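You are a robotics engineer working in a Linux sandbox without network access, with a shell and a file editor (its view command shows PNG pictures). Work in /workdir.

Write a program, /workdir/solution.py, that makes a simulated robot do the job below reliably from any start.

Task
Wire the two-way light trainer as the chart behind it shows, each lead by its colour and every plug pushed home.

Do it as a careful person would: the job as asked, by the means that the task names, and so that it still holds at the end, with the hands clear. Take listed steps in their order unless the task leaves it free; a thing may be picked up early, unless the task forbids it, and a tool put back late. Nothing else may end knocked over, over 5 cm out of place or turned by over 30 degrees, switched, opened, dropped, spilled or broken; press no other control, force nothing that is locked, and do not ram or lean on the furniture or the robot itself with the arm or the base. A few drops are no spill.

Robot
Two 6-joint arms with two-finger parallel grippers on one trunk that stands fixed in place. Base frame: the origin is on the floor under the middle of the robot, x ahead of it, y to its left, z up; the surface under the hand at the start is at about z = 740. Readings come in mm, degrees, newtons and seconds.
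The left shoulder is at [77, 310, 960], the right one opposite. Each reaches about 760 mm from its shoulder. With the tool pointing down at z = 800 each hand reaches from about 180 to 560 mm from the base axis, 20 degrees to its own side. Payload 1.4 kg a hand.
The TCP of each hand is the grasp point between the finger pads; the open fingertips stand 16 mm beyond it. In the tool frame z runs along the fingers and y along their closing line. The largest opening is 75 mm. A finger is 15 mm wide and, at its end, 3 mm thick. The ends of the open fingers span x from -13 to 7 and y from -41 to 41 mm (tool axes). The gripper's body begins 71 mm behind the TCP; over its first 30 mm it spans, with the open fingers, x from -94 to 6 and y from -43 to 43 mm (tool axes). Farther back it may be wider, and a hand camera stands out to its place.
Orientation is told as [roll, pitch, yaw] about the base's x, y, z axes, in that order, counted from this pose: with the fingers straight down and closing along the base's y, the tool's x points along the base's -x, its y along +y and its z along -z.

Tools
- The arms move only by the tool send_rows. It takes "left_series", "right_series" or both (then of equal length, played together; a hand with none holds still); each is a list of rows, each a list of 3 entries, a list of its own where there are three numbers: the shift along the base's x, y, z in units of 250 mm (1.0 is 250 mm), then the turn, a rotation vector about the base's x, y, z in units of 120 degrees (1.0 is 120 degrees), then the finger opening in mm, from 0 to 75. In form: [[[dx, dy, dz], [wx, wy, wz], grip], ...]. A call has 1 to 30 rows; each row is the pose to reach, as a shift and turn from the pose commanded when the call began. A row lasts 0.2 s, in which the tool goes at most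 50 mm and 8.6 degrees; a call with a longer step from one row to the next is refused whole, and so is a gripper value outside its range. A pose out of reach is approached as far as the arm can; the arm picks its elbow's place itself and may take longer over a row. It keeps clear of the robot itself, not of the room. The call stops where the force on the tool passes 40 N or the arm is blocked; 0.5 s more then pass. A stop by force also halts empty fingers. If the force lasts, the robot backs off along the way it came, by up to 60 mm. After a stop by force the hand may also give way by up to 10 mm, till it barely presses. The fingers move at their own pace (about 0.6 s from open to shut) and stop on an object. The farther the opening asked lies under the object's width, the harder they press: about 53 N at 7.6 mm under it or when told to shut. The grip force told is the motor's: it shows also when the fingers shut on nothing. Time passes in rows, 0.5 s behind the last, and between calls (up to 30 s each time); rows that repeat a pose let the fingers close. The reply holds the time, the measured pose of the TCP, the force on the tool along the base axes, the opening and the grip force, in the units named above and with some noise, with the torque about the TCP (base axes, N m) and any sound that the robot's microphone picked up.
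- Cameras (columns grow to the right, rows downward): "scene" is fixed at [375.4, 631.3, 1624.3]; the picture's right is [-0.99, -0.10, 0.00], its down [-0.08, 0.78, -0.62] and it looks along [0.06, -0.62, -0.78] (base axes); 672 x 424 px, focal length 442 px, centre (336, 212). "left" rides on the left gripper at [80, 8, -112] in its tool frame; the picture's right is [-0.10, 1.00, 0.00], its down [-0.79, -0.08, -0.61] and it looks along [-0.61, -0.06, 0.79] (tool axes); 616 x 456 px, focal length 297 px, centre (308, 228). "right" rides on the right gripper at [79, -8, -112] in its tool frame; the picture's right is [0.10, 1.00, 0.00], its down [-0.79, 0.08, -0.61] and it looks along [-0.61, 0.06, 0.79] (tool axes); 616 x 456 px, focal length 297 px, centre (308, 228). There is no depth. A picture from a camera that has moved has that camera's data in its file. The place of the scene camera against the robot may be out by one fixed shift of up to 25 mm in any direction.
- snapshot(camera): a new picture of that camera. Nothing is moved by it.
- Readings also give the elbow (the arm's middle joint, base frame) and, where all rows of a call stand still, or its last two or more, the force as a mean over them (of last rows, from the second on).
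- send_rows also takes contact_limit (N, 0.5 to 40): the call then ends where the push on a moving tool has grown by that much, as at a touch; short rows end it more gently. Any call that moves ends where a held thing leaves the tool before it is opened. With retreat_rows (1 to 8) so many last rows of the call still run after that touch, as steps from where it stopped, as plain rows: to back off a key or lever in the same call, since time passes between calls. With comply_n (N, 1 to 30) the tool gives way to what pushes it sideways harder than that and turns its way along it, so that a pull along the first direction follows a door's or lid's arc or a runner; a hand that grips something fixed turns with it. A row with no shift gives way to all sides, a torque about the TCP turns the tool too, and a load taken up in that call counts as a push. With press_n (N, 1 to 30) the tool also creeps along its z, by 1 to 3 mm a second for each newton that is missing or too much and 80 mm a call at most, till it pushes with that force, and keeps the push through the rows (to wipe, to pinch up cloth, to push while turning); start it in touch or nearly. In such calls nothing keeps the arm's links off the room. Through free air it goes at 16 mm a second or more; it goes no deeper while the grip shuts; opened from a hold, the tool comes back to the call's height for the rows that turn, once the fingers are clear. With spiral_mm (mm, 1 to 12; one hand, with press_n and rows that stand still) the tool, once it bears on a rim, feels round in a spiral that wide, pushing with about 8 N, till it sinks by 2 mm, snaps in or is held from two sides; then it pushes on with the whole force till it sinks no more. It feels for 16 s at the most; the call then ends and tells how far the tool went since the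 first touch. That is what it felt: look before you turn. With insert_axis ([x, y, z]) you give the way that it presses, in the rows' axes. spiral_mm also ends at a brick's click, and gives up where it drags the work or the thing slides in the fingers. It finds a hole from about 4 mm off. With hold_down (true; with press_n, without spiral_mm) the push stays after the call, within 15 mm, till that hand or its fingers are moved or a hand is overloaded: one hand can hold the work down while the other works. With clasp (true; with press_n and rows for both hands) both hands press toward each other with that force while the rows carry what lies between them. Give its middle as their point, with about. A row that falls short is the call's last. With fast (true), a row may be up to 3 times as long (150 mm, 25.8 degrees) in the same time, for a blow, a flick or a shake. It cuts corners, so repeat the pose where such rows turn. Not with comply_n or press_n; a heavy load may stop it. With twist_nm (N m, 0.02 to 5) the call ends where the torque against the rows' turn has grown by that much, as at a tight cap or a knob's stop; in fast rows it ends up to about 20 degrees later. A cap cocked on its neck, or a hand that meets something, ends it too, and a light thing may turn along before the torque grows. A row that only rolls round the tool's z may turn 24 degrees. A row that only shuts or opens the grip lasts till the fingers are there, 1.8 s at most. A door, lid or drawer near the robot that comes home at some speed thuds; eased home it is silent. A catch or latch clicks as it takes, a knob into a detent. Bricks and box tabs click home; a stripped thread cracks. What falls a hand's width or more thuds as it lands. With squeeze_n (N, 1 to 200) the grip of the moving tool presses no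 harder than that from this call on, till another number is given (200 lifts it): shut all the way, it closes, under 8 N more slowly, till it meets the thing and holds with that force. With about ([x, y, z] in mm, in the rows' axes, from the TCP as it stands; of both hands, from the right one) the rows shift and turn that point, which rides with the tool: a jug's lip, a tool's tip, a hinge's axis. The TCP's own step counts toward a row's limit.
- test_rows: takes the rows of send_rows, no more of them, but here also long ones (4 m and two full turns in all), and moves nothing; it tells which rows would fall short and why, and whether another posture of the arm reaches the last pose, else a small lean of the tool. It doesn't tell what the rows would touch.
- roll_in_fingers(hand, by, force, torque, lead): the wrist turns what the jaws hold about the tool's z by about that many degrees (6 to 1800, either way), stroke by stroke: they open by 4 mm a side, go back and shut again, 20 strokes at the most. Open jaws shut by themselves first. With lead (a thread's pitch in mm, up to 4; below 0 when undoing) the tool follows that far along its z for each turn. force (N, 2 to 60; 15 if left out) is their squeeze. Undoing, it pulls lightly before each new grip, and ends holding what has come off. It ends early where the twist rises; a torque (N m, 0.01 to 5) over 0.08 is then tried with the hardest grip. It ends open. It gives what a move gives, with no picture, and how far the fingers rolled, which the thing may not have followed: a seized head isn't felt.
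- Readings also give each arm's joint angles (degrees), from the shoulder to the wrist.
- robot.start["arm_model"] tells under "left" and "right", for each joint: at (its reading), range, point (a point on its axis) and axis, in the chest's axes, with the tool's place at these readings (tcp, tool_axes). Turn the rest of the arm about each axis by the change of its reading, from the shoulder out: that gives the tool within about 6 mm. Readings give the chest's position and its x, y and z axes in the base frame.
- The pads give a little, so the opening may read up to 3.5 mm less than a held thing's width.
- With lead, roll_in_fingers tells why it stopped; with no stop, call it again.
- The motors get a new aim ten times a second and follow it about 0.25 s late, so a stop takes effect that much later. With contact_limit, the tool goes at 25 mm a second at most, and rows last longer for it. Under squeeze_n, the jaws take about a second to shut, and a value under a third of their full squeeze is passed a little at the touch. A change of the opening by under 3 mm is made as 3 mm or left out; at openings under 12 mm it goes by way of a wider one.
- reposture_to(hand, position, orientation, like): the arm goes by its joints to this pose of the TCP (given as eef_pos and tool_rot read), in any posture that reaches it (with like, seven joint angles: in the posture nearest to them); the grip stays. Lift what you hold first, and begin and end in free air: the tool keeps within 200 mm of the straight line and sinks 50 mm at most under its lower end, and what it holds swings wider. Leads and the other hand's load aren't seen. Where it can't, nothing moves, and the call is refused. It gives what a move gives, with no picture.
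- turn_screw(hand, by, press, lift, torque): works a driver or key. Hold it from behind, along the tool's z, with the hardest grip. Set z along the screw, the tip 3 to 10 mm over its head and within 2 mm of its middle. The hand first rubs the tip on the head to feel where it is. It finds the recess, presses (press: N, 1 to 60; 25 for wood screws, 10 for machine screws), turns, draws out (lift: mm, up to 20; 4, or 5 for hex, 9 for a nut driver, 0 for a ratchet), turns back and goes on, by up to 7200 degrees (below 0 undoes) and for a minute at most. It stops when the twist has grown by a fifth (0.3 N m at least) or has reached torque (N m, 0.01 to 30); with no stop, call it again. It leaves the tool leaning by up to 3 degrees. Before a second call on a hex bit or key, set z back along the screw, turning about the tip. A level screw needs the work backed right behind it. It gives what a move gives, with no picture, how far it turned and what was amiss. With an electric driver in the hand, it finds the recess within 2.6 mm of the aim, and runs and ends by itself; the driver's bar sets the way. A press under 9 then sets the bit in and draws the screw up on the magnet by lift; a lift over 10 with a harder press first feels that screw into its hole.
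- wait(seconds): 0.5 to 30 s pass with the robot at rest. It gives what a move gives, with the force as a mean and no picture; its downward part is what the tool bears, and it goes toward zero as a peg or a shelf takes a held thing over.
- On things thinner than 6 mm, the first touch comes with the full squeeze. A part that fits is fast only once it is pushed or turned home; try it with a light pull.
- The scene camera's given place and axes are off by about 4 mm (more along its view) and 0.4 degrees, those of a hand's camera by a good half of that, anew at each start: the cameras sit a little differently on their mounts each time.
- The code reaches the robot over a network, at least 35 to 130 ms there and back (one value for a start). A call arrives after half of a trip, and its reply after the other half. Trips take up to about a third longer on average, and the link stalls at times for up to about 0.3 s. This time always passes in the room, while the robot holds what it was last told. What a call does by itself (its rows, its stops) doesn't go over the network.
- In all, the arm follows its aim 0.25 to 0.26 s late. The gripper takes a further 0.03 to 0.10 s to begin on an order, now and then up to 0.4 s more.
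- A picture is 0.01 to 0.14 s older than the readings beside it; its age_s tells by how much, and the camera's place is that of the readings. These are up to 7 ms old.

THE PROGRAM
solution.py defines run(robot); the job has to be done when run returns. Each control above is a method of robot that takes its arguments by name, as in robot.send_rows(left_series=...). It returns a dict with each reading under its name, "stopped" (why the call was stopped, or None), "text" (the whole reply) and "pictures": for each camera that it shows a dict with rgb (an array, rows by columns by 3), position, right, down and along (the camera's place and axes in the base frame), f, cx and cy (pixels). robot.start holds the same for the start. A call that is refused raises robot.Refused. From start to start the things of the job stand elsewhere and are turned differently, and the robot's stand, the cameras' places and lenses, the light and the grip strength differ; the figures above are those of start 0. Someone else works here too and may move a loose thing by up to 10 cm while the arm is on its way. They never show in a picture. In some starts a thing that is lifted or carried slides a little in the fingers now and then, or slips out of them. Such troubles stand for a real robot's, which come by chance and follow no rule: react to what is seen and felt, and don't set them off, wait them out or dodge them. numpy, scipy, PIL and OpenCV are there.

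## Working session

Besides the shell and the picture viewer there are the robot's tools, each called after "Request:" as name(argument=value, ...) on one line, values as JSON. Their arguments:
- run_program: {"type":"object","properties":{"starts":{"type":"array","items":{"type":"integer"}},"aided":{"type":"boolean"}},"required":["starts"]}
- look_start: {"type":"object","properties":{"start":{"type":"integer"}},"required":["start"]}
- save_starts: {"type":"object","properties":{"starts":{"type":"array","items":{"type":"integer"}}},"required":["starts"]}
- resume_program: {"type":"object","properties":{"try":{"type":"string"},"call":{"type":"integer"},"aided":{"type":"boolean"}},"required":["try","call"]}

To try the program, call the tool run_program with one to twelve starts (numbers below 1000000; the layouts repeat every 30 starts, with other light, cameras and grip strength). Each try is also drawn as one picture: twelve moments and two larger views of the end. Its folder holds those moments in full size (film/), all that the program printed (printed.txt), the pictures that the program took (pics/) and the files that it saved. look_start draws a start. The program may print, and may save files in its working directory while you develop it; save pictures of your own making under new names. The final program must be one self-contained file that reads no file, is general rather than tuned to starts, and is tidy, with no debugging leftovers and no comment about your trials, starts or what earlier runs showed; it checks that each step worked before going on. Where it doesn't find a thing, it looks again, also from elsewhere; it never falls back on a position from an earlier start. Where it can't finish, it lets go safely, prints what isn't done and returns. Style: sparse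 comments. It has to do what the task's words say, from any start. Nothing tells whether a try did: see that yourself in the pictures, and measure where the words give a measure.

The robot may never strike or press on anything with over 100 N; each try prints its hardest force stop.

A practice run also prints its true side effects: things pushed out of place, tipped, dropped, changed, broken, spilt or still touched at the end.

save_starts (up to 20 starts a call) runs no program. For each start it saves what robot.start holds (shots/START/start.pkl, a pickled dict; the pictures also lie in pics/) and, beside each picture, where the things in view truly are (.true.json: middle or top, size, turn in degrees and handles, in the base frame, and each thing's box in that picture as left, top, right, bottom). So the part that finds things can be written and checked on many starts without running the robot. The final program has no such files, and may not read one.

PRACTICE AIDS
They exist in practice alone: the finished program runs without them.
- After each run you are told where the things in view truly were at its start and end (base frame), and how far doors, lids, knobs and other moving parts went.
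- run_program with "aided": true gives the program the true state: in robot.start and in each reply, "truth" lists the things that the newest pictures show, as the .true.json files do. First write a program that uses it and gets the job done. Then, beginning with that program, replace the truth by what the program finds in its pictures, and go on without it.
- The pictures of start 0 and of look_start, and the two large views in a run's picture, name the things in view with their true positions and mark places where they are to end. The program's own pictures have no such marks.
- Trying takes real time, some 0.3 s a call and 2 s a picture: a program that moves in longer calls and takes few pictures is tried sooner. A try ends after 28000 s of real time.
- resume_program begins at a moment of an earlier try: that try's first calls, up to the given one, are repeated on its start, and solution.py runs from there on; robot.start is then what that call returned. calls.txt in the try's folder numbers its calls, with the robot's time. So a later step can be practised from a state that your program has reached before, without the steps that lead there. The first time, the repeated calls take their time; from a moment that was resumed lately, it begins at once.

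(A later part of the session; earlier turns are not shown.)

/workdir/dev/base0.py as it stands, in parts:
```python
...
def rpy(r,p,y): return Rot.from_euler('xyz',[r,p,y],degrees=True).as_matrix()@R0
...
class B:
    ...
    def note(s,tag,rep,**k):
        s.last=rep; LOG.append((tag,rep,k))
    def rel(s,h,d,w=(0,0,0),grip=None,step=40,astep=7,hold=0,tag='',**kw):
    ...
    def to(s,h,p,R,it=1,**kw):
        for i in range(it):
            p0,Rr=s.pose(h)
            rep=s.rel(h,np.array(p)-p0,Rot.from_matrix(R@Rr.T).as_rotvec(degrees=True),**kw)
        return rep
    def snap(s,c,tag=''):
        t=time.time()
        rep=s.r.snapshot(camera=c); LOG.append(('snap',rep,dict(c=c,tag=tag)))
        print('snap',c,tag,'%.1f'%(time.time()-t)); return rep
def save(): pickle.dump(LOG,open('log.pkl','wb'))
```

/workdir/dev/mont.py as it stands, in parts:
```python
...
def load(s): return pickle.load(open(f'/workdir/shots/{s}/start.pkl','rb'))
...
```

View /workdir/dev/t.png

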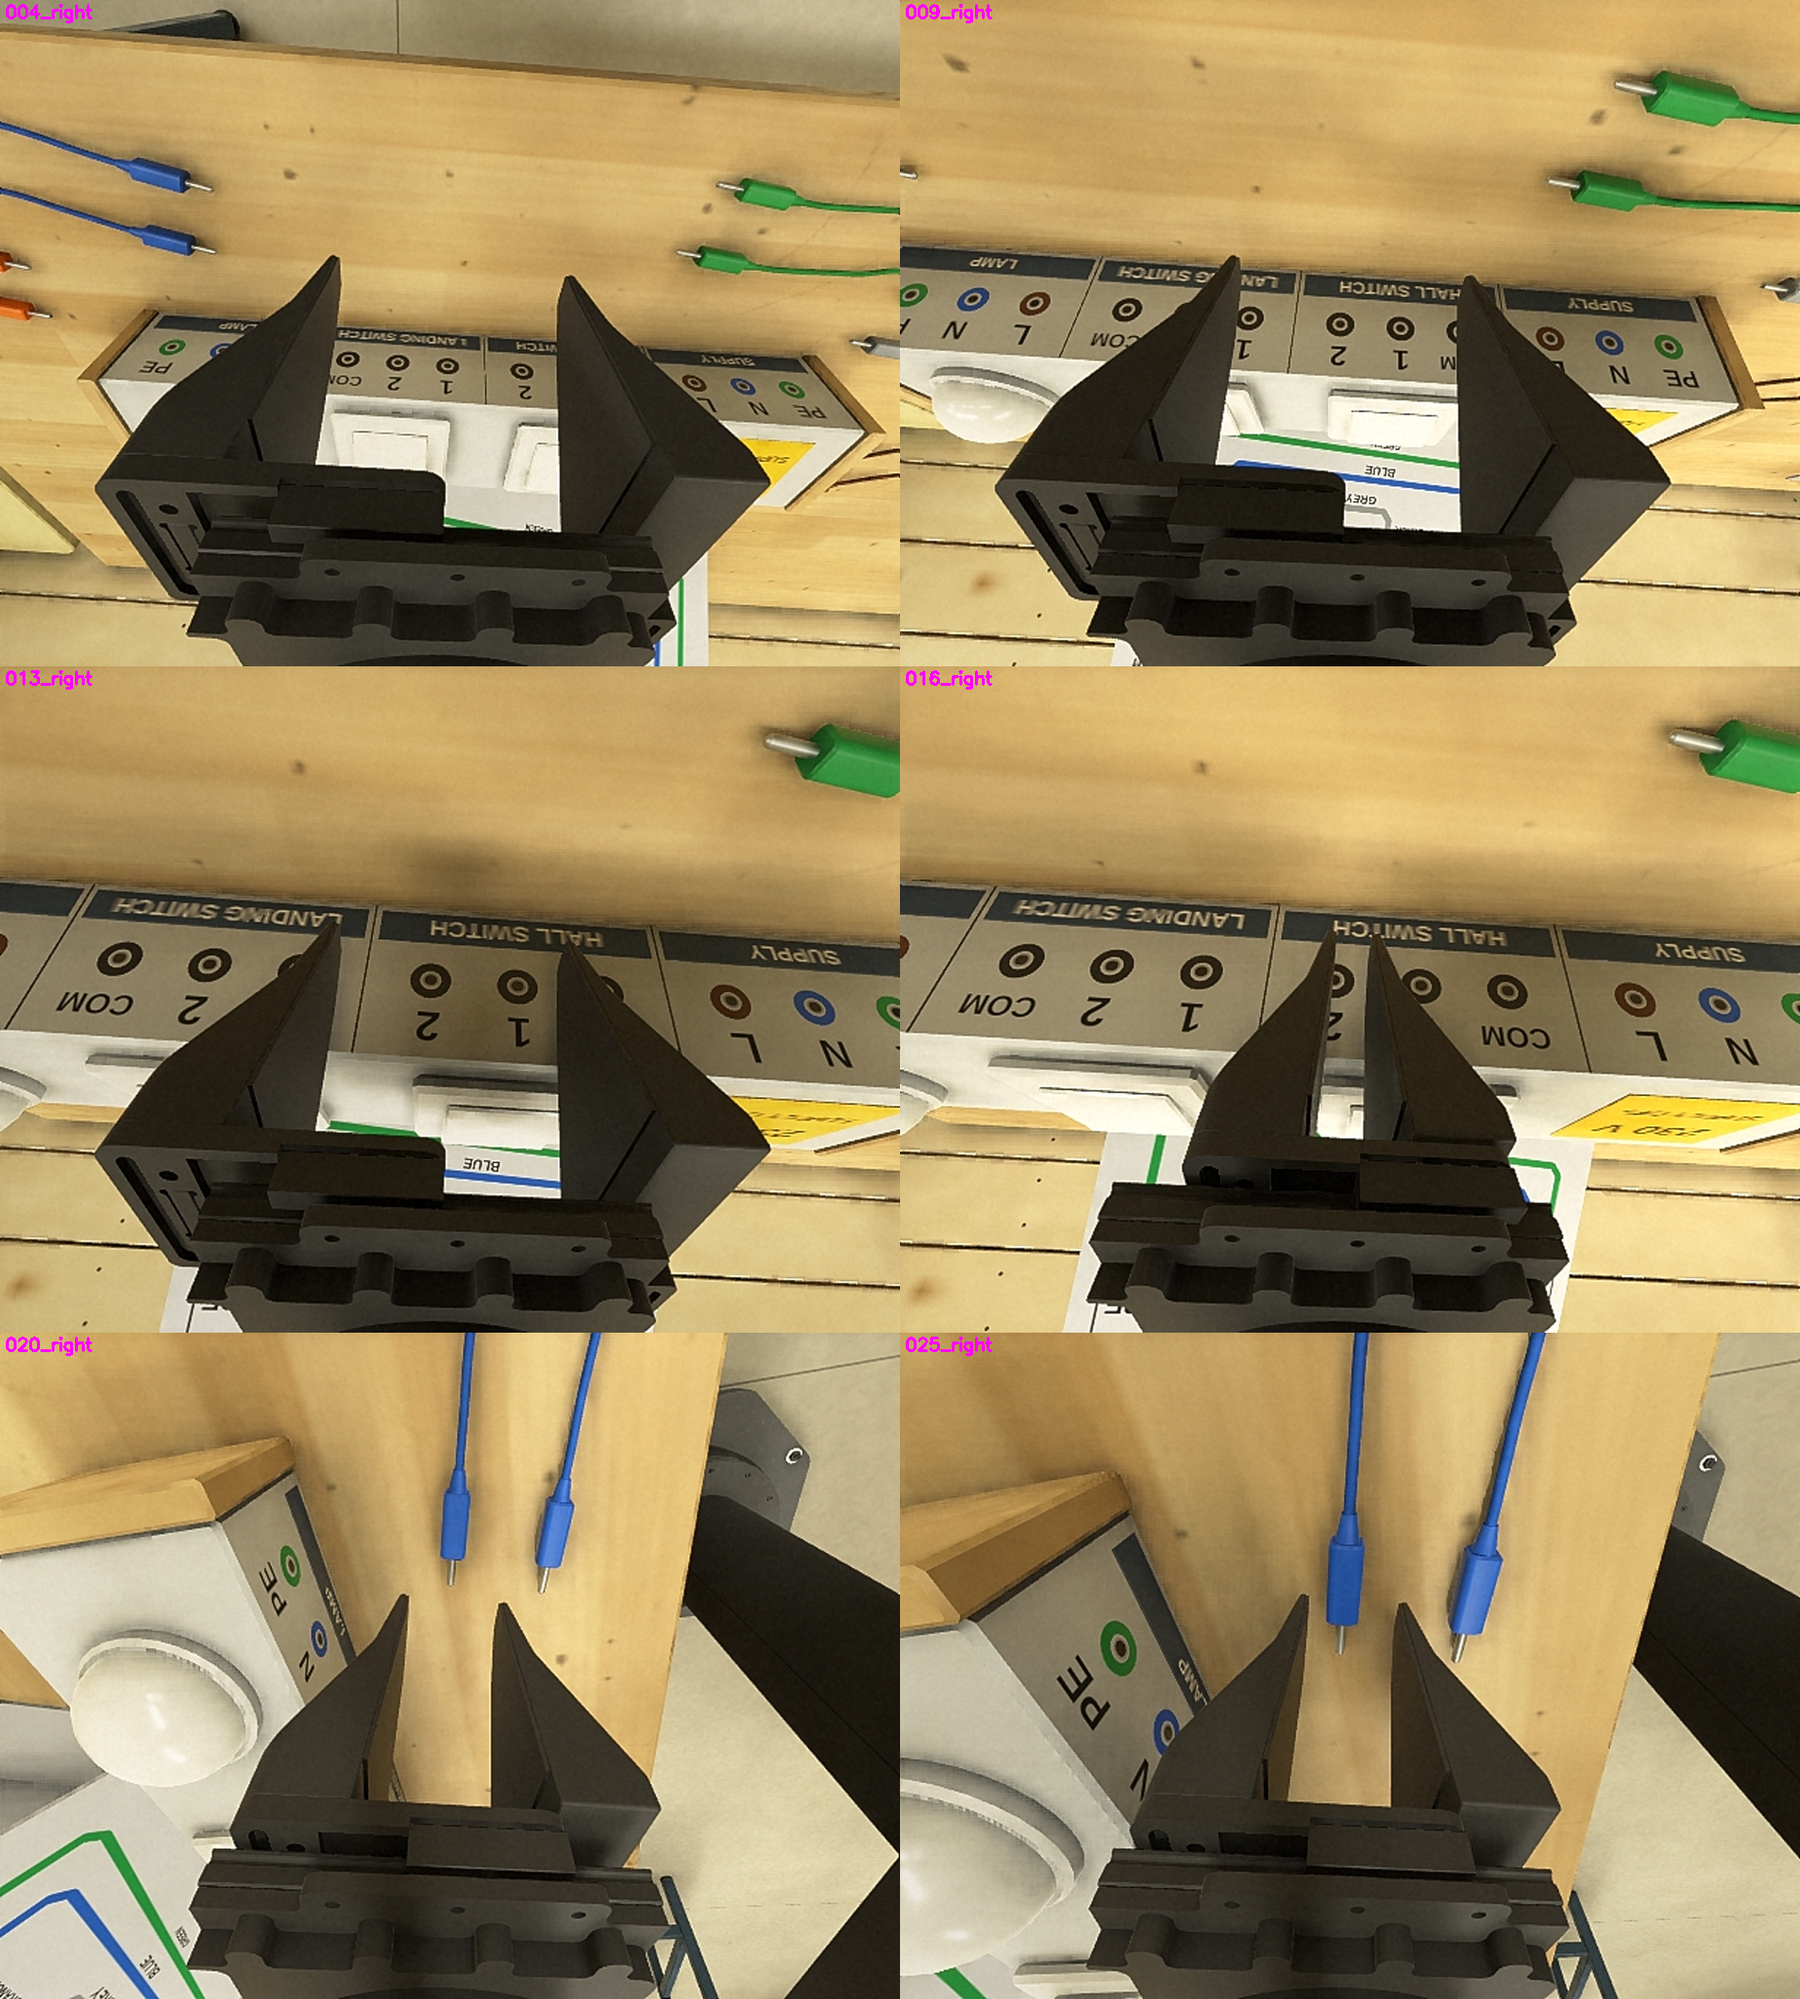

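```bash
cd /workdir; cat > dev/geo1.py <<'E'
import pickle,cv2,numpy as np
from scipy.optimize import least_squares
from scipy.spatial.transform import Rotation as Rot
L=pickle.load(open('runs/004_start0/log.pkl','rb'))
S=[(r,k) for t,r,k in L if t=='snap']
P=[r['pictures'][k['c']] for r,k in S]
print({k:v for k,v in P[0].items() if k!='rgb'}); print(S[0][0]['taken'], str(S[0][0]['truth'])[:600])
k=1848/1820/1.5
def px(x,y,col,row): return ((x*1848/1820-col*924+.5)/1.5-.5,(y*1848/1820-row*684+.5)/1.5-.5)
obs={0:{11:px(174,351,0,0),8:px(351,364,0,0),7:px(402,367,0,0),6:px(452,370,0,0),5:px(527,375,0,0),2:px(701,387,0,0),1:px(751,391,0,0),0:px(801,394,0,0)},
1:{11:px(921,298,1,0),10:px(984,302,1,0),9:px(1046,307,1,0),8:px(1139,313,1,0),6:px(1263,322,1,0),5:px(1355,328,1,0),4:px(1415,332,1,0),2:px(1567,343,1,0),1:px(1627,347,1,0),0:px(1687,351,1,0)},
2:{8:px(121,969,0,1),7:px(212,975,0,1),5:px(435,991,0,1),4:px(523,997,0,1),2:px(739,1013,0,1),1:px(823,1019,0,1)},
3:{8:px(1033,971,1,1),7:px(1123,977,1,1),6:px(1215,983,1,1),4:px(1436,998,1,1),3:px(1524,1003,1,1),2:px(1652,1011,1,1),1:px(1738,1016,1,1)}}
# refine with dark-blob centroid
for i,o in obs.items():
    g=cv2.cvtColor(P[i]['rgb'],cv2.COLOR_RGB2GRAY).astype(np.float32)
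    for j,(u,v) in o.items():
        pa=cv2.getRectSubPix(g,(9,9),(u,v)); up=cv2.resize(pa,None,fx=10,fy=10,interpolation=cv2.INTER_CUBIC)
        c=up[25:65,25:65]; y,x=np.unravel_index(cv2.GaussianBlur(up,(0,0),5)[30:60,30:60].argmin(),(30,30))
        o[j]=(u+(x+30-44.5)/10,v+(y+30-44.5)/10)
def res(x):
    X,Y,Z,yaw,p,g=x[:6]; r=[]
    for i,o in obs.items():
        c=P[i]; R=np.array([c['right'],c['down'],c['along']]); R=R@Rot.from_rotvec(x[6:9]).as_matrix()
        for j,uv in o.items():
            s=(j//3-1.5)*g+(j%3-1)*p
            w=np.array([X+s*np.sin(yaw),Y-s*np.cos(yaw),Z]); q=R@(w-c['position'])
            r+=[c['f']*q[0]/q[2]+c['cx']-uv[0],c['f']*q[1]/q[2]+c['cy']-uv[1]]
    return np.array(r+list(x[6:9]*10))
s=least_squares(res,[480,-50,770,0,30,104,0,0,0]); print(s.x, np.degrees(s.x[6:]), s.fun.round(1))
pickle.dump((P,obs),open('dev/geo1.pkl','wb'))
E
python3 dev/geo1.py; python3 -c "
import cv2
im=cv2.imread('runs/004_start0/pics/009_right.png'); a=cv2.resize(im[160:320,330:616][::-1,::-1],None,fx=5,fy=5,interpolation=cv2.INTER_CUBIC)
im=cv2.imread('runs/004_start0/pics/025_right.png'); b=cv2.resize(im[90:250,220:506],None,fx=5,fy=5,interpolation=cv2.INTER_CUBIC)
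import numpy as np; cv2.imwrite('dev/t.png',np.vstack([a,b]))"
```

```text
{'position': array([ 249.4, -108.2, 1010.3]), 'right': array([-0.0959,  0.9954, -0.0034]), 'down': array([0.7917, 0.0783, 0.6058]), 'along': array([ 0.6034,  0.0554, -0.7955]), 'f': 296.8, 'cx': 308.0, 'cy': 228.0, 'age_s': 0.027}
 [{'name': 'brown patch lead', 'centre': [591.0, 377.0, 743.0], 'corners': [[586.0, 437.0, 742.0], [557.0, 427.0, 742.0], [592.0, 300.0, 746.0], [636.0, 314.0, 746.0]], 'top_z': 746.0}, {'name': 'brown plug', 'centre': [645.0, 285.0, 746.0], 'size': [12.0, 12.0, 46.0], 'yaw': -162.0, 'tilt': 90, 'foot_top_z': [740.0, 752.0]}, {'name': 'brown plug', 'centre': [601.0, 272.0, 746.0], 'size': [12.0, 12.0, 46.0], 'yaw': -162.0, 'tilt': 90, 'foot_top_z': [740.0, 752.0]}, {'name': 'black patch lead', 'centre': [707.0, -410.0, 743.0], 'corners': [[686.0, -337.0, 746.0], [647.0, -362.0, 746.0], [728.0, 
[ 4.69340295e+02 -8.63523919e+01  7.80894078e+02 -4.42050138e-02
  3.62185707e+01  1.27722652e+02  1.62240631e-02  4.13457185e-02
  7.92983585e-02] [0.92957034 2.36893517 4.54346127] [-3.5  0.6 -2.2 -0.4 -2.2 -0.9 -2.2 -1.1 -1.3 -1.5 -1.4 -2.6 -1.8 -3.1
 -2.4 -3.4  1.2 -0.   0.4  0.4  2.9 -0.2  0.7  1.   0.   1.4  0.3  1.8
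  0.4  2.1  0.   2.7  2.2  4.  -0.6  3.1 -1.  -1.3  0.9 -1.7 -1.  -1.3
 -1.9 -0.9 -1.6  2.   1.5  1.5  1.8 -2.2  2.1  0.5 -1.  -1.5  1.7 -0.5
 -0.3 -0.8  2.6  1.8  0.5  0.4  0.2  0.4  0.8]
```

View /workdir/dev/t.png

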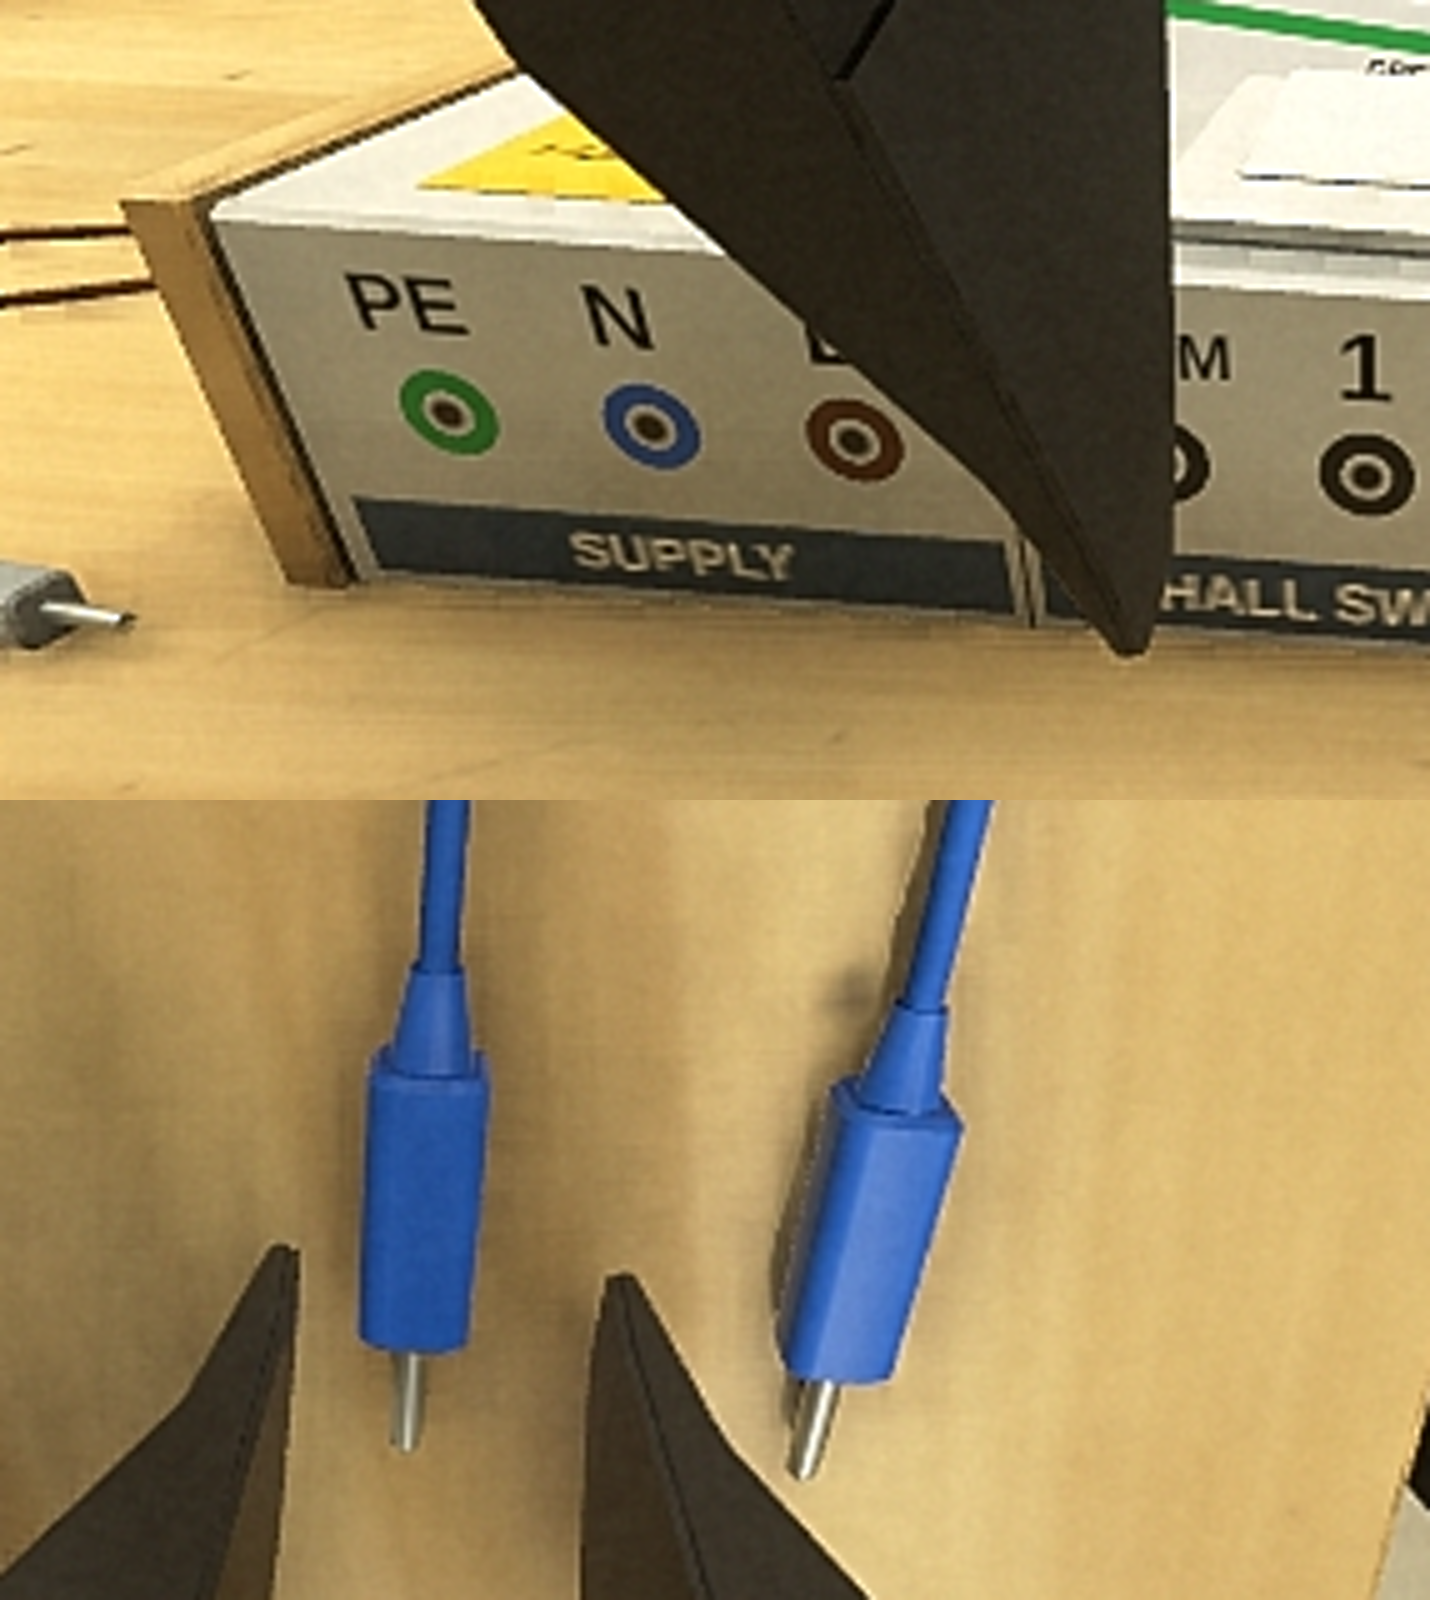

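```bash
cd /workdir; cat > dev/geo2.py <<'E'
import pickle,cv2,numpy as np
from scipy.optimize import least_squares
from scipy.spatial.transform import Rotation as Rot
P,obs=pickle.load(open('dev/geo1.pkl','rb'))
# face frame: x into face, y left, z up, origin socket row middle
X,Y,Z,yaw=469.3,-86.35,780.9,-0.0442
Rt=Rot.from_euler('z',yaw).as_matrix(); t=np.array([X,Y,Z])
def cam0(c):
    R=np.array([c['right'],c['down'],c['along']])@Rot.from_rotvec([.0162,.0413,.0793]).as_matrix()
    return R@Rt, Rt.T@(c['position']-t)
def proj(R,p,W,c):
    q=(W-p)@R.T; return np.stack([c['f']*q[...,0]/q[...,2]+c['cx'],c['f']*q[...,1]/q[...,2]+c['cy']],-1)
def sock(j,p,g): return np.array([0,-((j//3-1.5)*g+(j%3-1)*p),0.])
def cams(x):
    return [(cam0(P[i])[0]@Rot.from_rotvec(x[1+6*i:4+6*i]).as_matrix(),cam0(P[i])[1]+x[4+6*i:7+6*i]) for i in range(4)]
def res(x):
    r=[]
    for i,(R,p) in enumerate(cams(x)):
        for j,uv in obs[i].items(): r+=list(proj(R,p,sock(j,36,x[0]),P[i])-uv)
    return np.r_[r,x[1:].reshape(4,6)[:,:3].ravel()*1,x[1:].reshape(4,6)[:,3:].ravel()*.001]
s=least_squares(res,np.r_[127,np.zeros(24)]); print(s.x[0],s.x[0]/36,s.fun.round(1))
out=[]
for i,(R,p) in enumerate(cams(s.x)):
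    ys,zs=np.meshgrid(np.arange(280,-280,-1/3.),np.arange(55,-50,-1/3.))
    uv=proj(R,p,np.stack([ys*0,ys,zs],-1),P[i]).astype(np.float32)
    im=cv2.remap(P[i]['rgb'][:,:,::-1],uv[...,0],uv[...,1],cv2.INTER_CUBIC); out.append(im)
cv2.imwrite('dev/t.png',np.vstack(out))
pickle.dump(cams(s.x),open('dev/geo2.pkl','wb'))
E
python3 dev/geo2.py
```

```text
126.29652440903769 3.5082367891399358 [ 0.1  0.  -0.   0.1 -0.2 -0.1 -0.1 -0.   0.2  0.   0.2  0.1  0.1 -0.
 -0.2  0.  -0.4  0.2 -0.8  0.3  2.1 -0.6 -0.3  0.1 -0.4 -0.  -0.4 -0.1
 -0.1 -0.  -0.6 -0.2  1.8  0.7 -0.9 -0.4 -1.3  0.7  1.7 -0.1  0.3 -0.7
 -0.4 -0.8 -1.4  1.   1.1 -0.   0.  -0.8  1.   1.7 -1.6 -0.6  1.  -0.3
 -0.8 -0.8  1.2  1.3 -0.8 -0.4  0.  -0.  -0.  -0.   0.   0.  -0.  -0.
 -0.  -0.  -0.  -0.   0.   0.  -0.   0.  -0.  -0.   0.  -0.  -0.   0.
 -0.  -0. ]
```

View /workdir/dev/t.png

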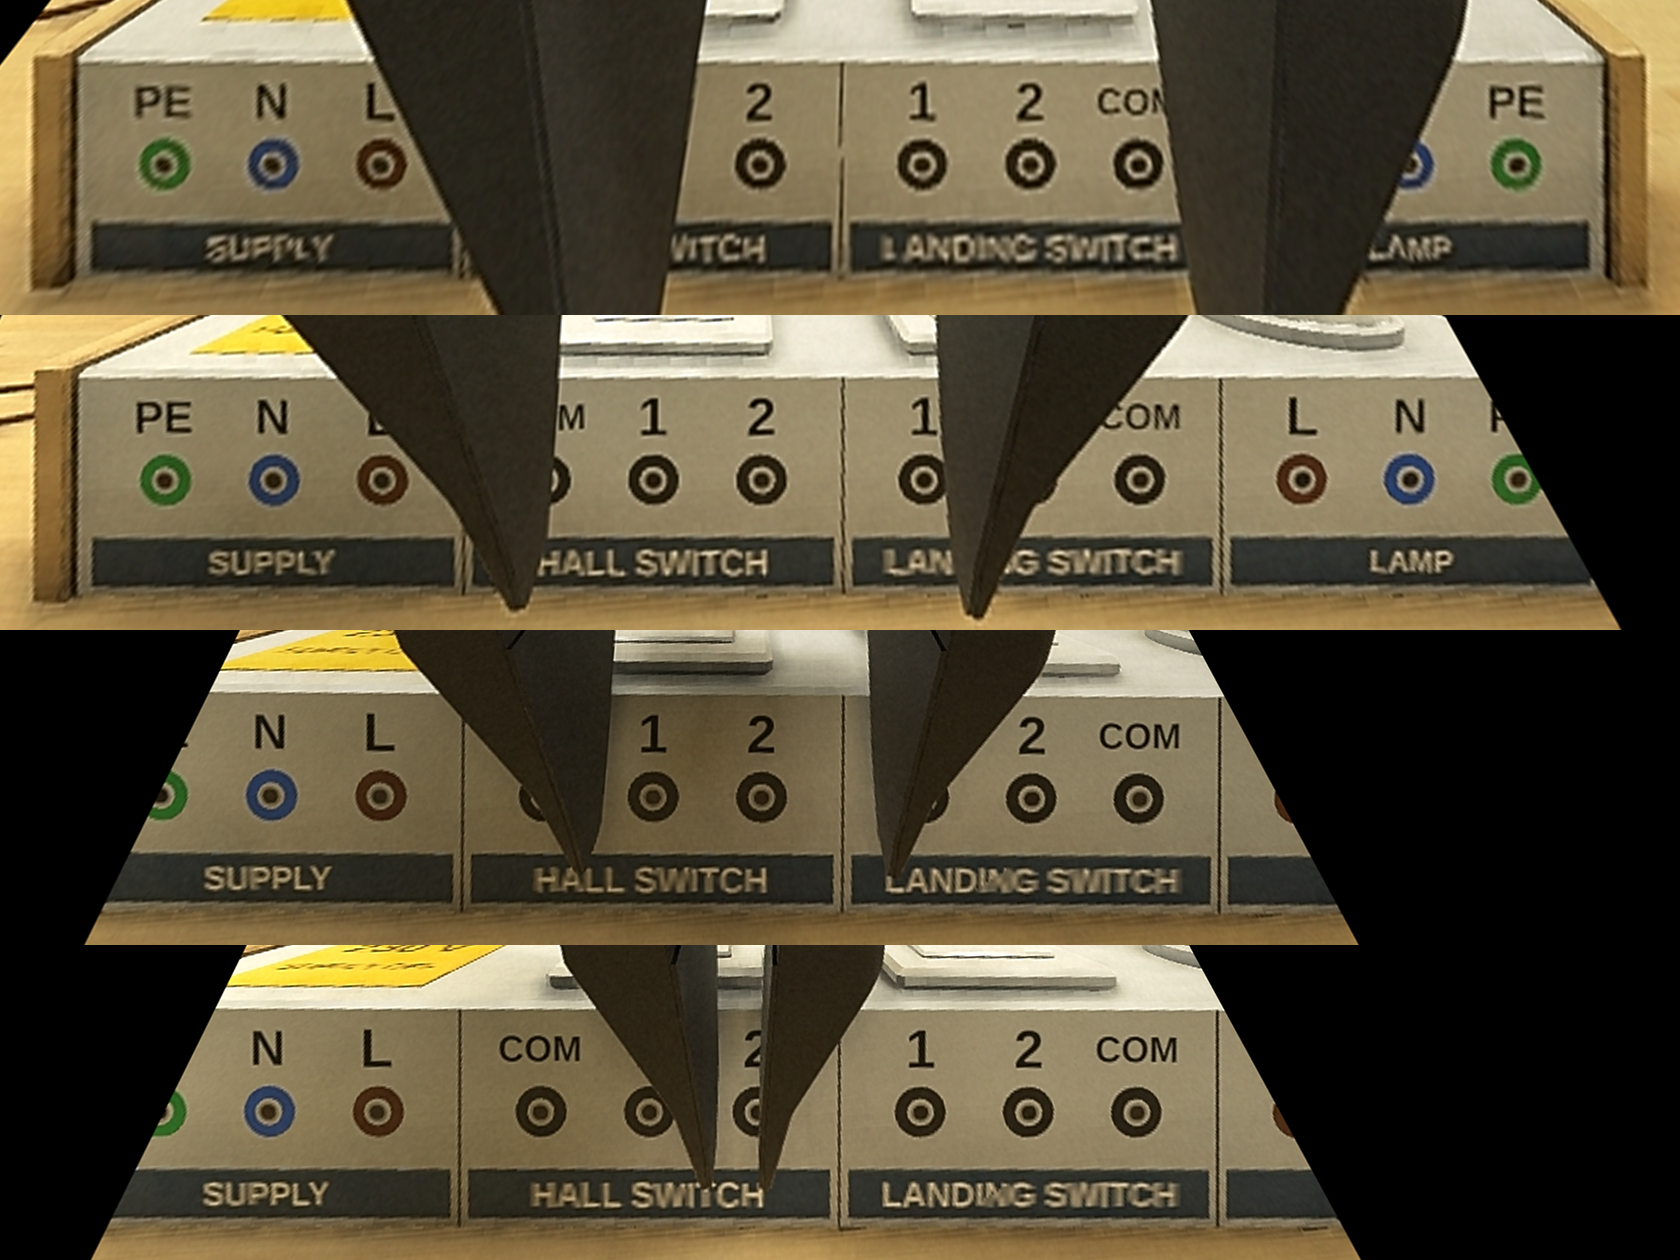

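```bash
cd /workdir; cat dev/base0.py > solution.py; cat >> solution.py <<'E'
def run(robot):
    b=B(robot)
    rng=np.random.default_rng(1)
    b.to('left',[270,400,1000],rpy(0,0,0)); b.to('right',[270,-400,1000],rpy(0,0,0))
    for h,sg in (('right',-1),('left',1)):
        b.to(h,[330,sg*150,920],rpy(0,0,0),grip=12)
        for i in range(22):
            y=sg*rng.uniform(-80,260)-60; 
            p=[rng.uniform(300,400),y,rng.uniform(830,900)]
            R=rpy(rng.uniform(-15,15),rng.uniform(-30,0),rng.uniform(-25,25)+(y+60)*-0.1)
            if i>=16:
                p=[rng.uniform(330,400),sg*rng.uniform(200,330)-60,rng.uniform(860,900)]
                R=rpy(rng.uniform(-10,10),rng.uniform(-20,0),-sg*rng.uniform(50,90))
            b.to(h,p,R,hold=2)
            b.snap(h)
        b.to(h,[400,sg*100-60,830],rpy(0,-20,0),it=2)
        for i in range(3):
            rep=robot.wait(seconds=0.5); b.note('wait',rep); print('wait',rep[h+'_eef_pos'],rep[h+'_tool_rot'],rep[h+'_joint angles'])
        if h=='right':
          for ax in range(3):
            for sgn in (1,-1):
                for i in range(6):
                    d=np.zeros(3); d[ax]=sgn*1.0
                    b.rel(h,d)
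                b.snap(h)
          for i in range(4): b.rel(h,[0,0,0])
        b.to(h,[270,sg*400,1000],rpy(0,0,0))
    save()
E
```

```text
(no output)
```

Request:
run_program(starts=[0,1,2], aided=true)

```text
start 0: the program ran to its end; ended at 153 s after 150 calls; force stops 0; side effects: none; picture: runs/005_start0/film.png
truly, at the start (base frame, mm): brown patch lead middle [591.0, 377.0, 743.0]; brown plug middle [645.0, 285.0, 746.0], turned -162.0 degrees; brown plug middle [601.0, 272.0, 746.0], turned -162.0 degrees; black patch lead middle [707.0, -410.0, 743.0]; black plug middle [631.0, -336.0, 746.0], turned 33.0 degrees; black plug middle [670.0, -311.0, 746.0], turned 33.0 degrees; grey patch lead middle [441.0, 335.0, 743.0]; grey plug middle [451.0, 230.0, 746.0], turned 173.0 degrees; grey plug middle [405.0, 235.0, 746.0], turned 173.0 degrees; orange patch lead middle [432.0, -529.0, 743.0]; orange plug middle [429.0, -424.0, 746.0], turned -11.0 degrees; orange plug middle [474.0, -432.0, 746.0], turned -11.0 degrees; blue patch lead middle [347.0, -427.0, 742.0]; blue plug middle [360.0, -273.0, 746.0], turned -13.0 degrees; blue plug middle [404.0, -283.0, 746.0], turned -13.0 degrees; green patch lead middle [366.0, 242.0, 742.0]
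truly, at the end (base frame, mm): brown patch lead middle [591.0, 377.0, 743.0]; brown plug middle [645.0, 285.0, 746.0], turned -162.0 degrees; brown plug middle [601.0, 272.0, 746.0], turned -162.0 degrees; black patch lead middle [707.0, -410.0, 743.0]; black plug middle [631.0, -336.0, 746.0], turned 33.0 degrees; black plug middle [670.0, -311.0, 746.0], turned 33.0 degrees; grey patch lead middle [441.0, 335.0, 743.0]; grey plug middle [451.0, 230.0, 746.0], turned 173.0 degrees; grey plug middle [405.0, 235.0, 746.0], turned 173.0 degrees; orange patch lead middle [432.0, -529.0, 743.0]; orange plug middle [429.0, -424.0, 746.0], turned -11.0 degrees; orange plug middle [474.0, -432.0, 746.0], turned -11.0 degrees; blue patch lead middle [347.0, -427.0, 742.0]; blue plug middle [360.0, -273.0, 746.0], turned -13.0 degrees; blue plug middle [404.0, -283.0, 746.0], turned -13.0 degrees; green patch lead middle [366.0, 242.0, 742.0]
 -> [323.3, -122.3, 853.1] [-0.2, -17.0, 29.5] F [-2.1, 5.2, -0.8] o 11.5 None t 118.0 [] 3.5
snap left  0.6
 left d [ 56.4 306.7  23.9] w [ 13.7  14.2 -75.4] -> [377.5, 180.7, 870.6] [11.0, -0.9, -48.1] F [0.4, 0.0, -0.6] o 11.5 None t 121.5 [] 3.8
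snap left  0.7
 left d [ -41.5 -280.5  -34. ] w [-17.3 -15.4  38.2] -> [335.0, -101.0, 840.6] [2.0, -22.9, -7.7] F [-0.3, 2.3, 0.1] o 11.5 None t 124.3 [] 3.3
snap left  0.6
 left d [-25.2  59.   41.3] w [  5.5  10.  -16.6] -> [310.3, -45.1, 876.6] [5.5, -11.8, -25.3] F [0.8, -1.0, -0.6] o 11.5 None t 126.0 [] 1.7
snap left  0.5
 left d [ 58.2  51.1 -35.7] w [-15.3 -12.   -5.3] -> [367.3, 8.7, 837.9] [-3.0, -28.6, -27.6] F [0.4, -1.4, 0.1] o 11.5 None t 127.8 [] 2.1
snap left  0.6
 left d [-25.8 -75.1  24.5] w [15.4  1.6 10.3] -> [341.4, -64.1, 871.4] [10.4, -21.5, -23.3] F [-0.9, 1.8, 0.1] o 11.5 None t 129.5 [] 2.3
snap left  0.7
 left d [ -2.1 254.4   2.2] w [  4.    9.6 -30.7] -> [342.1, 188.4, 870.9] [8.2, -11.4, -53.2] F [0.7, -1.6, 0.0] o 11.5 None t 132.1 [] 2.6
snap left  0.8
 left d [32.1 31.7 -9.6] w [  6.1   4.4 -33.6] -> [369.9, 221.5, 864.8] [6.6, -4.1, -86.7] F [-1.8, -1.0, -0.5] o 11.5 None t 134.2 [] 2.5
snap left  0.8
 left d [ 5.3 41.6  9.2] w [-14.5  -3.2  29.6] -> [376.2, 265.0, 870.5] [4.1, -17.9, -57.3] F [2.3, -0.5, -0.5] o 11.5 None t 136.3 [] 2.0
snap left  0.7
 left d [ 21.5 -65.4  23. ] w [ -0.3  13.8 -18.4] -> [397.1, 200.1, 896.7] [-7.8, -13.0, -71.3] F [-1.7, 0.2, -0.1] o 11.5 None t 138.3 [] 2.3
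snap left  0.6
 left d [-62.5 -53.3 -28.2] w [11.4  5.8 21.2] -> [335.8, 143.9, 871.5] [-8.2, -1.0, -50.6] F [-0.6, 0.7, -0.2] o 11.5 None t 140.2 [] 2.4
snap left  0.6
 left d [13.2 71.  20.7] w [-11.   -8.6 -31.7] -> [351.9, 215.8, 885.9] [-4.3, -13.3, -82.8] F [1.1, -0.6, -0.2] o 11.5 None t 142.4 [] 2.5
snap left  0.6
 left d [  48.1 -175.8  -55.9] w [-1.5 -8.5 83.9] -> [398.6, 40.8, 834.2] [-0.7, -20.6, -0.2] F [-1.6, 1.5, -0.3] o 11.5 None t 145.8 [] 3.5
 left d [ 1.4 -0.8 -4.2] w [0.7 0.6 0.4] -> [398.6, 40.7, 829.4] [-0.2, -19.9, -0.1] F [-2.3, 1.5, 0.2] o 11.5 None t 146.6 [] 1.5
wait [398.6, 40.6, 829.6] [-0.2, -19.9, -0.1] [38.7, 33.6, 0.0, 95.5, 35.0, 102.2, 36.9]
wait [398.6, 40.6, 829.6] [-0.2, -19.9, -0.1] [38.7, 33.6, 0.0, 95.5, 35.0, 102.2, 36.9]
wait [398.6, 40.6, 829.6] [-0.2, -19.9, -0.1] [38.7, 33.6, 0.0, 95.5, 35.0, 102.2, 36.9]
 left d [-128.6  359.4  170.4] w [ 0.2 19.9  0.1] -> [270.0, 397.3, 995.0] [1.2, -0.2, 0.3] F [-1.2, -1.2, -2.4] o 11.5 None t 152.7 [] 3.3

start 1: the program ran to its end; ended at 144 s after 150 calls; force stops 0; side effects: none; picture: runs/005_start1/film.png
truly, at the start (base frame, mm): brown patch lead middle [626.0, 291.0, 743.0]; brown plug middle [628.0, 186.0, 746.0], turned 169.0 degrees; brown plug middle [583.0, 195.0, 746.0], turned 169.0 degrees; black patch lead middle [624.0, -629.0, 743.0]; black plug middle [563.0, -542.0, 746.0], turned 22.0 degrees; black plug middle [605.0, -525.0, 746.0], turned 22.0 degrees; grey patch lead middle [554.0, 257.0, 743.0]; grey plug middle [533.0, 153.0, 746.0], turned 156.0 degrees; grey plug middle [491.0, 172.0, 746.0], turned 156.0 degrees; orange patch lead middle [537.0, -571.0, 743.0]; orange plug middle [501.0, -476.0, 746.0], turned 16.0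 degrees; orange plug middle [545.0, -463.0, 746.0], turned 16.0 degrees; blue patch lead middle [458.0, -474.0, 742.0]; blue plug middle [398.0, -331.0, 746.0], turned 14.0 degrees; blue plug middle [442.0, -320.0, 746.0], turned 14.0 degrees; green patch lead middle [419.0, 51.0, 742.0]
truly, at the end (base frame, mm): brown patch lead middle [626.0, 291.0, 743.0]; brown plug middle [583.0, 195.0, 746.0], turned 169.0 degrees; black patch lead middle [624.0, -629.0, 743.0]; black plug middle [563.0, -542.0, 746.0], turned 22.0 degrees; black plug middle [605.0, -525.0, 746.0], turned 22.0 degrees; grey patch lead middle [554.0, 257.0, 743.0]; grey plug middle [533.0, 153.0, 746.0], turned 156.0 degrees; grey plug middle [491.0, 172.0, 746.0], turned 156.0 degrees; orange patch lead middle [537.0, -571.0, 743.0]; orange plug middle [501.0, -476.0, 746.0], turned 16.0 degrees; orange plug middle [545.0, -463.0, 746.0], turned 16.0 degrees; blue patch lead middle [458.0, -474.0, 742.0]; blue plug middle [398.0, -331.0, 746.0], turned 14.0 degrees; blue plug middle [442.0, -320.0, 746.0], turned 14.0 degrees; green patch lead middle [419.0, 51.0, 742.0]; green plug middle [418.0, -119.0, 746.0], turned 172.0 degrees
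> [321.7, -124.1, 854.7] [0.0, -17.3, 29.3] F [-0.3, 1.1, 0.3] o 11.6 None t 111.4 [] 3.1
snap left  0.7
 left d [ 58.  308.5  22.3] w [ 13.6  14.6 -75.2] -> [375.7, 183.7, 869.9] [10.9, -0.9, -47.9] F [1.6, -1.0, 0.8] o 11.6 None t 114.8 [] 4.3
snap left  0.7
 left d [ -39.7 -283.5  -33.3] w [-17.1 -15.4  38. ] -> [336.2, -98.8, 842.6] [2.4, -22.8, -8.3] F [-0.9, 2.0, 0.1] o 11.6 None t 117.5 [] 3.3
snap left  0.5
 left d [-26.4  56.8  39.3] w [  5.1  10.  -16.1] -> [310.8, -44.3, 872.8] [5.4, -12.0, -24.8] F [2.9, -2.2, 0.1] o 11.6 None t 119.1 [] 2.2
snap left  0.6
 left d [ 57.7  50.3 -31.9] w [-15.1 -11.9  -5.8] -> [369.0, 7.7, 841.5] [-3.3, -28.8, -27.2] F [1.6, -1.9, 0.9] o 11.6 None t 120.7 [] 2.1
snap left  0.6
 left d [-27.5 -74.1  20.9] w [15.7  1.7 10.1] -> [339.5, -66.9, 869.4] [10.5, -20.8, -23.8] F [-1.5, 2.1, -1.0] o 11.6 None t 122.3 [] 1.9
snap left  0.8
 left d [-2.000e-01  2.572e+02  4.200e+00] w [  3.5   9.1 -30.3] -> [341.4, 188.8, 869.9] [8.2, -11.4, -53.1] F [1.5, -0.4, 0.9] o 11.6 None t 124.8 [] 2.7
snap left  0.6
 left d [32.8 31.3 -8.6] w [  6.1   4.4 -33.7] -> [371.9, 221.5, 863.2] [6.3, -4.4, -86.6] F [-1.8, 0.6, -0.4] o 11.6 None t 126.8 [] 2.0
snap left  0.6
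 left d [ 3.3 41.6 10.8] w [-14.1  -3.4  29.6] -> [376.3, 263.4, 872.6] [4.8, -18.0, -57.0] F [0.5, -0.5, 0.4] o 11.6 None t 128.8 [] 2.4
snap left  0.9
 left d [ 21.4 -63.8  20.9] w [ -0.5  14.4 -18.9] -> [396.0, 201.9, 895.7] [-8.3, -12.9, -71.4] F [-2.1, 0.5, 0.2] o 11.6 None t 130.6 [] 2.0
snap left  0.6
 left d [-61.4 -55.1 -27.2] w [11.6  5.3 21.3] -> [338.6, 143.5, 871.8] [-8.1, -1.5, -50.8] F [0.1, 0.0, 0.4] o 11.6 None t 132.4 [] 2.0
snap left  0.7
 left d [10.4 71.4 20.4] w [-10.6  -8.3 -31.6] -> [348.3, 215.1, 886.6] [-4.5, -12.8, -82.6] F [1.6, -2.1, -0.8] o 11.6 None t 134.4 [] 2.5
snap left  0.7
 left d [  51.7 -175.1  -56.6] w [-1.6 -9.  83.7] -> [398.4, 41.1, 833.6] [-0.5, -20.6, -0.3] F [0.9, -0.9, 0.2] o 11.6 None t 137.7 [] 3.7
 left d [ 1.6 -1.1 -3.6] w [0.5 0.6 0.5] -> [398.7, 39.6, 829.7] [0.1, -19.9, -0.2] F [-2.0, 1.4, -1.0] o 11.6 None t 138.4 [] 1.2
wait [399.0, 40.1, 830.0] [0.1, -19.9, -0.1] [38.8, 33.8, 0.0, 95.0, 35.4, 102.4, 37.0]
wait [399.0, 40.1, 830.0] [0.1, -19.9, -0.1] [38.8, 33.8, 0.0, 95.0, 35.4, 102.4, 37.0]
wait [399.0, 40.1, 830.0] [0.1, -19.9, -0.1] [38.8, 33.8, 0.0, 95.0, 35.4, 102.4, 37.0]
 left d [-129.   359.9  170. ] w [-0.1 19.9  0.1] -> [268.6, 396.1, 996.7] [0.7, -0.1, 0.6] F [-2.0, 0.0, -0.8] o 11.6 None t 144.3 [] 3.1

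start 2: the program ran to its end; ended at 145 s after 150 calls; force stops 0; side effects: none; picture: runs/005_start2/film.png
truly, at the start (base frame, mm): brown patch lead middle [714.0, 418.0, 743.0]; brown plug middle [721.0, 313.0, 746.0], turned 171.0 degrees; black patch lead middle [665.0, -444.0, 743.0]; black plug middle [659.0, -338.0, 746.0], turned -9.0 degrees; black plug middle [704.0, -346.0, 746.0], turned -9.0 degrees; grey patch lead middle [457.0, 354.0, 743.0]; grey plug middle [499.0, 257.0, 746.0], turned -169.0 degrees; grey plug middle [454.0, 248.0, 746.0], turned -169.0 degrees; orange patch lead middle [536.0, -492.0, 743.0]; orange plug middle [489.0, -397.0, 746.0], turned 14.0 degrees; orange plug middle [533.0, -386.0, 746.0], turned 14.0 degrees; blue patch lead middle [425.0, -364.0, 742.0]; blue plug middle [369.0, -220.0, 746.0], turned 13.0 degrees; blue plug middle [414.0, -210.0, 746.0], turned 13.0 degrees; green patch lead middle [364.0, 319.0, 742.0]; green plug middle [433.0, 164.0, 746.0], turned -164.0 degrees
truly, at the end (base frame, mm): brown patch lead middle [714.0, 418.0, 743.0]; brown plug middle [721.0, 313.0, 746.0], turned 171.0 degrees; black patch lead middle [665.0, -444.0, 743.0]; black plug middle [659.0, -338.0, 746.0], turned -9.0 degrees; black plug middle [704.0, -346.0, 746.0], turned -9.0 degrees; grey patch lead middle [457.0, 354.0, 743.0]; grey plug middle [499.0, 257.0, 746.0], turned -169.0 degrees; grey plug middle [454.0, 248.0, 746.0], turned -169.0 degrees; orange patch lead middle [536.0, -492.0, 743.0]; orange plug middle [489.0, -397.0, 746.0], turned 14.0 degrees; orange plug middle [533.0, -386.0, 746.0], turned 14.0 degrees; blue patch lead middle [425.0, -364.0, 742.0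]; blue plug middle [369.0, -220.0, 746.0], turned 13.0 degrees; blue plug middle [414.0, -210.0, 746.0], turned 13.0 degrees; green patch lead middle [364.0, 319.0, 742.0]; green plug middle [433.0, 164.0, 746.0], turned -164.0 degrees
 4.  42.4] -> [321.4, -124.2, 853.4] [-0.8, -17.5, 29.4] F [-1.1, 2.2, -0.7] o 12.5 None t 111.6 [] 2.9
snap left  0.6
 left d [ 58.3 308.6  23.6] w [ 14.5  14.6 -75.1] -> [376.4, 183.4, 870.7] [11.2, -0.6, -47.9] F [1.2, -0.4, 0.6] o 12.5 None t 115.0 [] 3.5
snap left  0.7
 left d [ -40.4 -283.2  -34.1] w [-17.6 -15.6  37.9] -> [337.5, -101.3, 842.7] [2.3, -23.1, -8.0] F [-0.2, -1.3, 1.2] o 12.5 None t 117.7 [] 3.1
snap left  0.6
 left d [-27.7  59.3  39.2] w [  5.3  10.3 -16.4] -> [309.4, -43.6, 872.6] [5.3, -12.0, -25.1] F [0.3, -1.9, 1.2] o 12.5 None t 119.3 [] 1.9
snap left  0.9
 left d [ 59.1  49.6 -31.7] w [-15.1 -11.9  -5.5] -> [366.4, 9.9, 842.1] [-2.5, -28.6, -27.6] F [0.6, -1.1, -0.4] o 12.5 None t 121.2 [] 1.6
snap left  0.7
 left d [-24.9 -76.3  20.3] w [15.   1.8 10.1] -> [343.2, -67.9, 869.8] [10.0, -21.4, -23.5] F [-1.6, 1.4, -0.9] o 12.5 None t 122.8 [] 1.6
snap left  0.5
 left d [ -3.9 258.2   3.8] w [  4.2   9.3 -30.4] -> [340.6, 188.7, 865.5] [8.5, -10.9, -52.8] F [2.2, -0.6, 0.4] o 12.5 None t 125.2 [] 3.5
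snap left  0.5
 left d [33.6 31.4 -4.2] w [  5.5   4.6 -34.1] -> [372.2, 222.4, 866.1] [6.3, -4.6, -86.8] F [-0.9, 0.1, 0.5] o 12.5 None t 127.2 [] 2.0
snap left  0.5
 left d [ 3.  40.7  7.9] w [-13.9  -3.3  29.8] -> [375.0, 264.2, 871.5] [4.4, -17.8, -57.3] F [1.2, -0.8, -0.5] o 12.5 None t 129.3 [] 2.6
snap left  0.9
 left d [ 22.7 -64.6  22. ] w [ -0.5  14.  -18.5] -> [398.5, 202.0, 897.4] [-8.0, -12.9, -71.1] F [-0.4, 0.3, -0.9] o 12.5 None t 131.1 [] 1.7
snap left  0.5
 left d [-63.9 -55.2 -28.9] w [11.4  5.5 21. ] -> [335.0, 143.0, 870.8] [-8.2, -1.1, -50.9] F [0.1, 0.5, 0.6] o 12.5 None t 132.9 [] 2.3
snap left  0.5
 left d [14.  71.9 21.4] w [-10.9  -8.5 -31.4] -> [348.7, 215.8, 886.0] [-4.8, -13.2, -82.6] F [1.7, -0.4, -0.8] o 12.5 None t 135.0 [] 2.6
snap left  0.6
 left d [  51.3 -175.8  -56. ] w [-1.1 -8.9 83.8] -> [400.5, 40.9, 835.0] [-0.4, -20.5, -0.4] F [-2.3, 1.5, -0.2] o 12.5 None t 138.2 [] 3.7
 left d [-0.5 -0.9 -5. ] w [0.4 0.5 0.5] -> [400.2, 39.7, 830.1] [0.2, -20.2, 0.0] F [-0.5, 0.5, -0.5] o 12.5 None t 139.0 [] 1.1
wait [400.3, 39.7, 830.0] [0.2, -20.2, 0.0] [38.8, 34.0, 0.0, 94.8, 35.4, 102.6, 37.1]
wait [400.3, 39.7, 830.0] [0.2, -20.2, 0.0] [38.8, 34.0, 0.0, 94.8, 35.4, 102.6, 37.1]
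wait [400.3, 39.7, 830.0] [0.2, -20.2, 0.0] [38.8, 34.0, 0.0, 94.8, 35.4, 102.6, 37.1]
 left d [-130.3  360.3  170. ] w [-0.2 20.2 -0. ] -> [267.0, 398.3, 996.4] [0.9, 0.0, 0.4] F [-0.5, -1.5, -1.2] o 12.5 None t 144.9 [] 3.4
```

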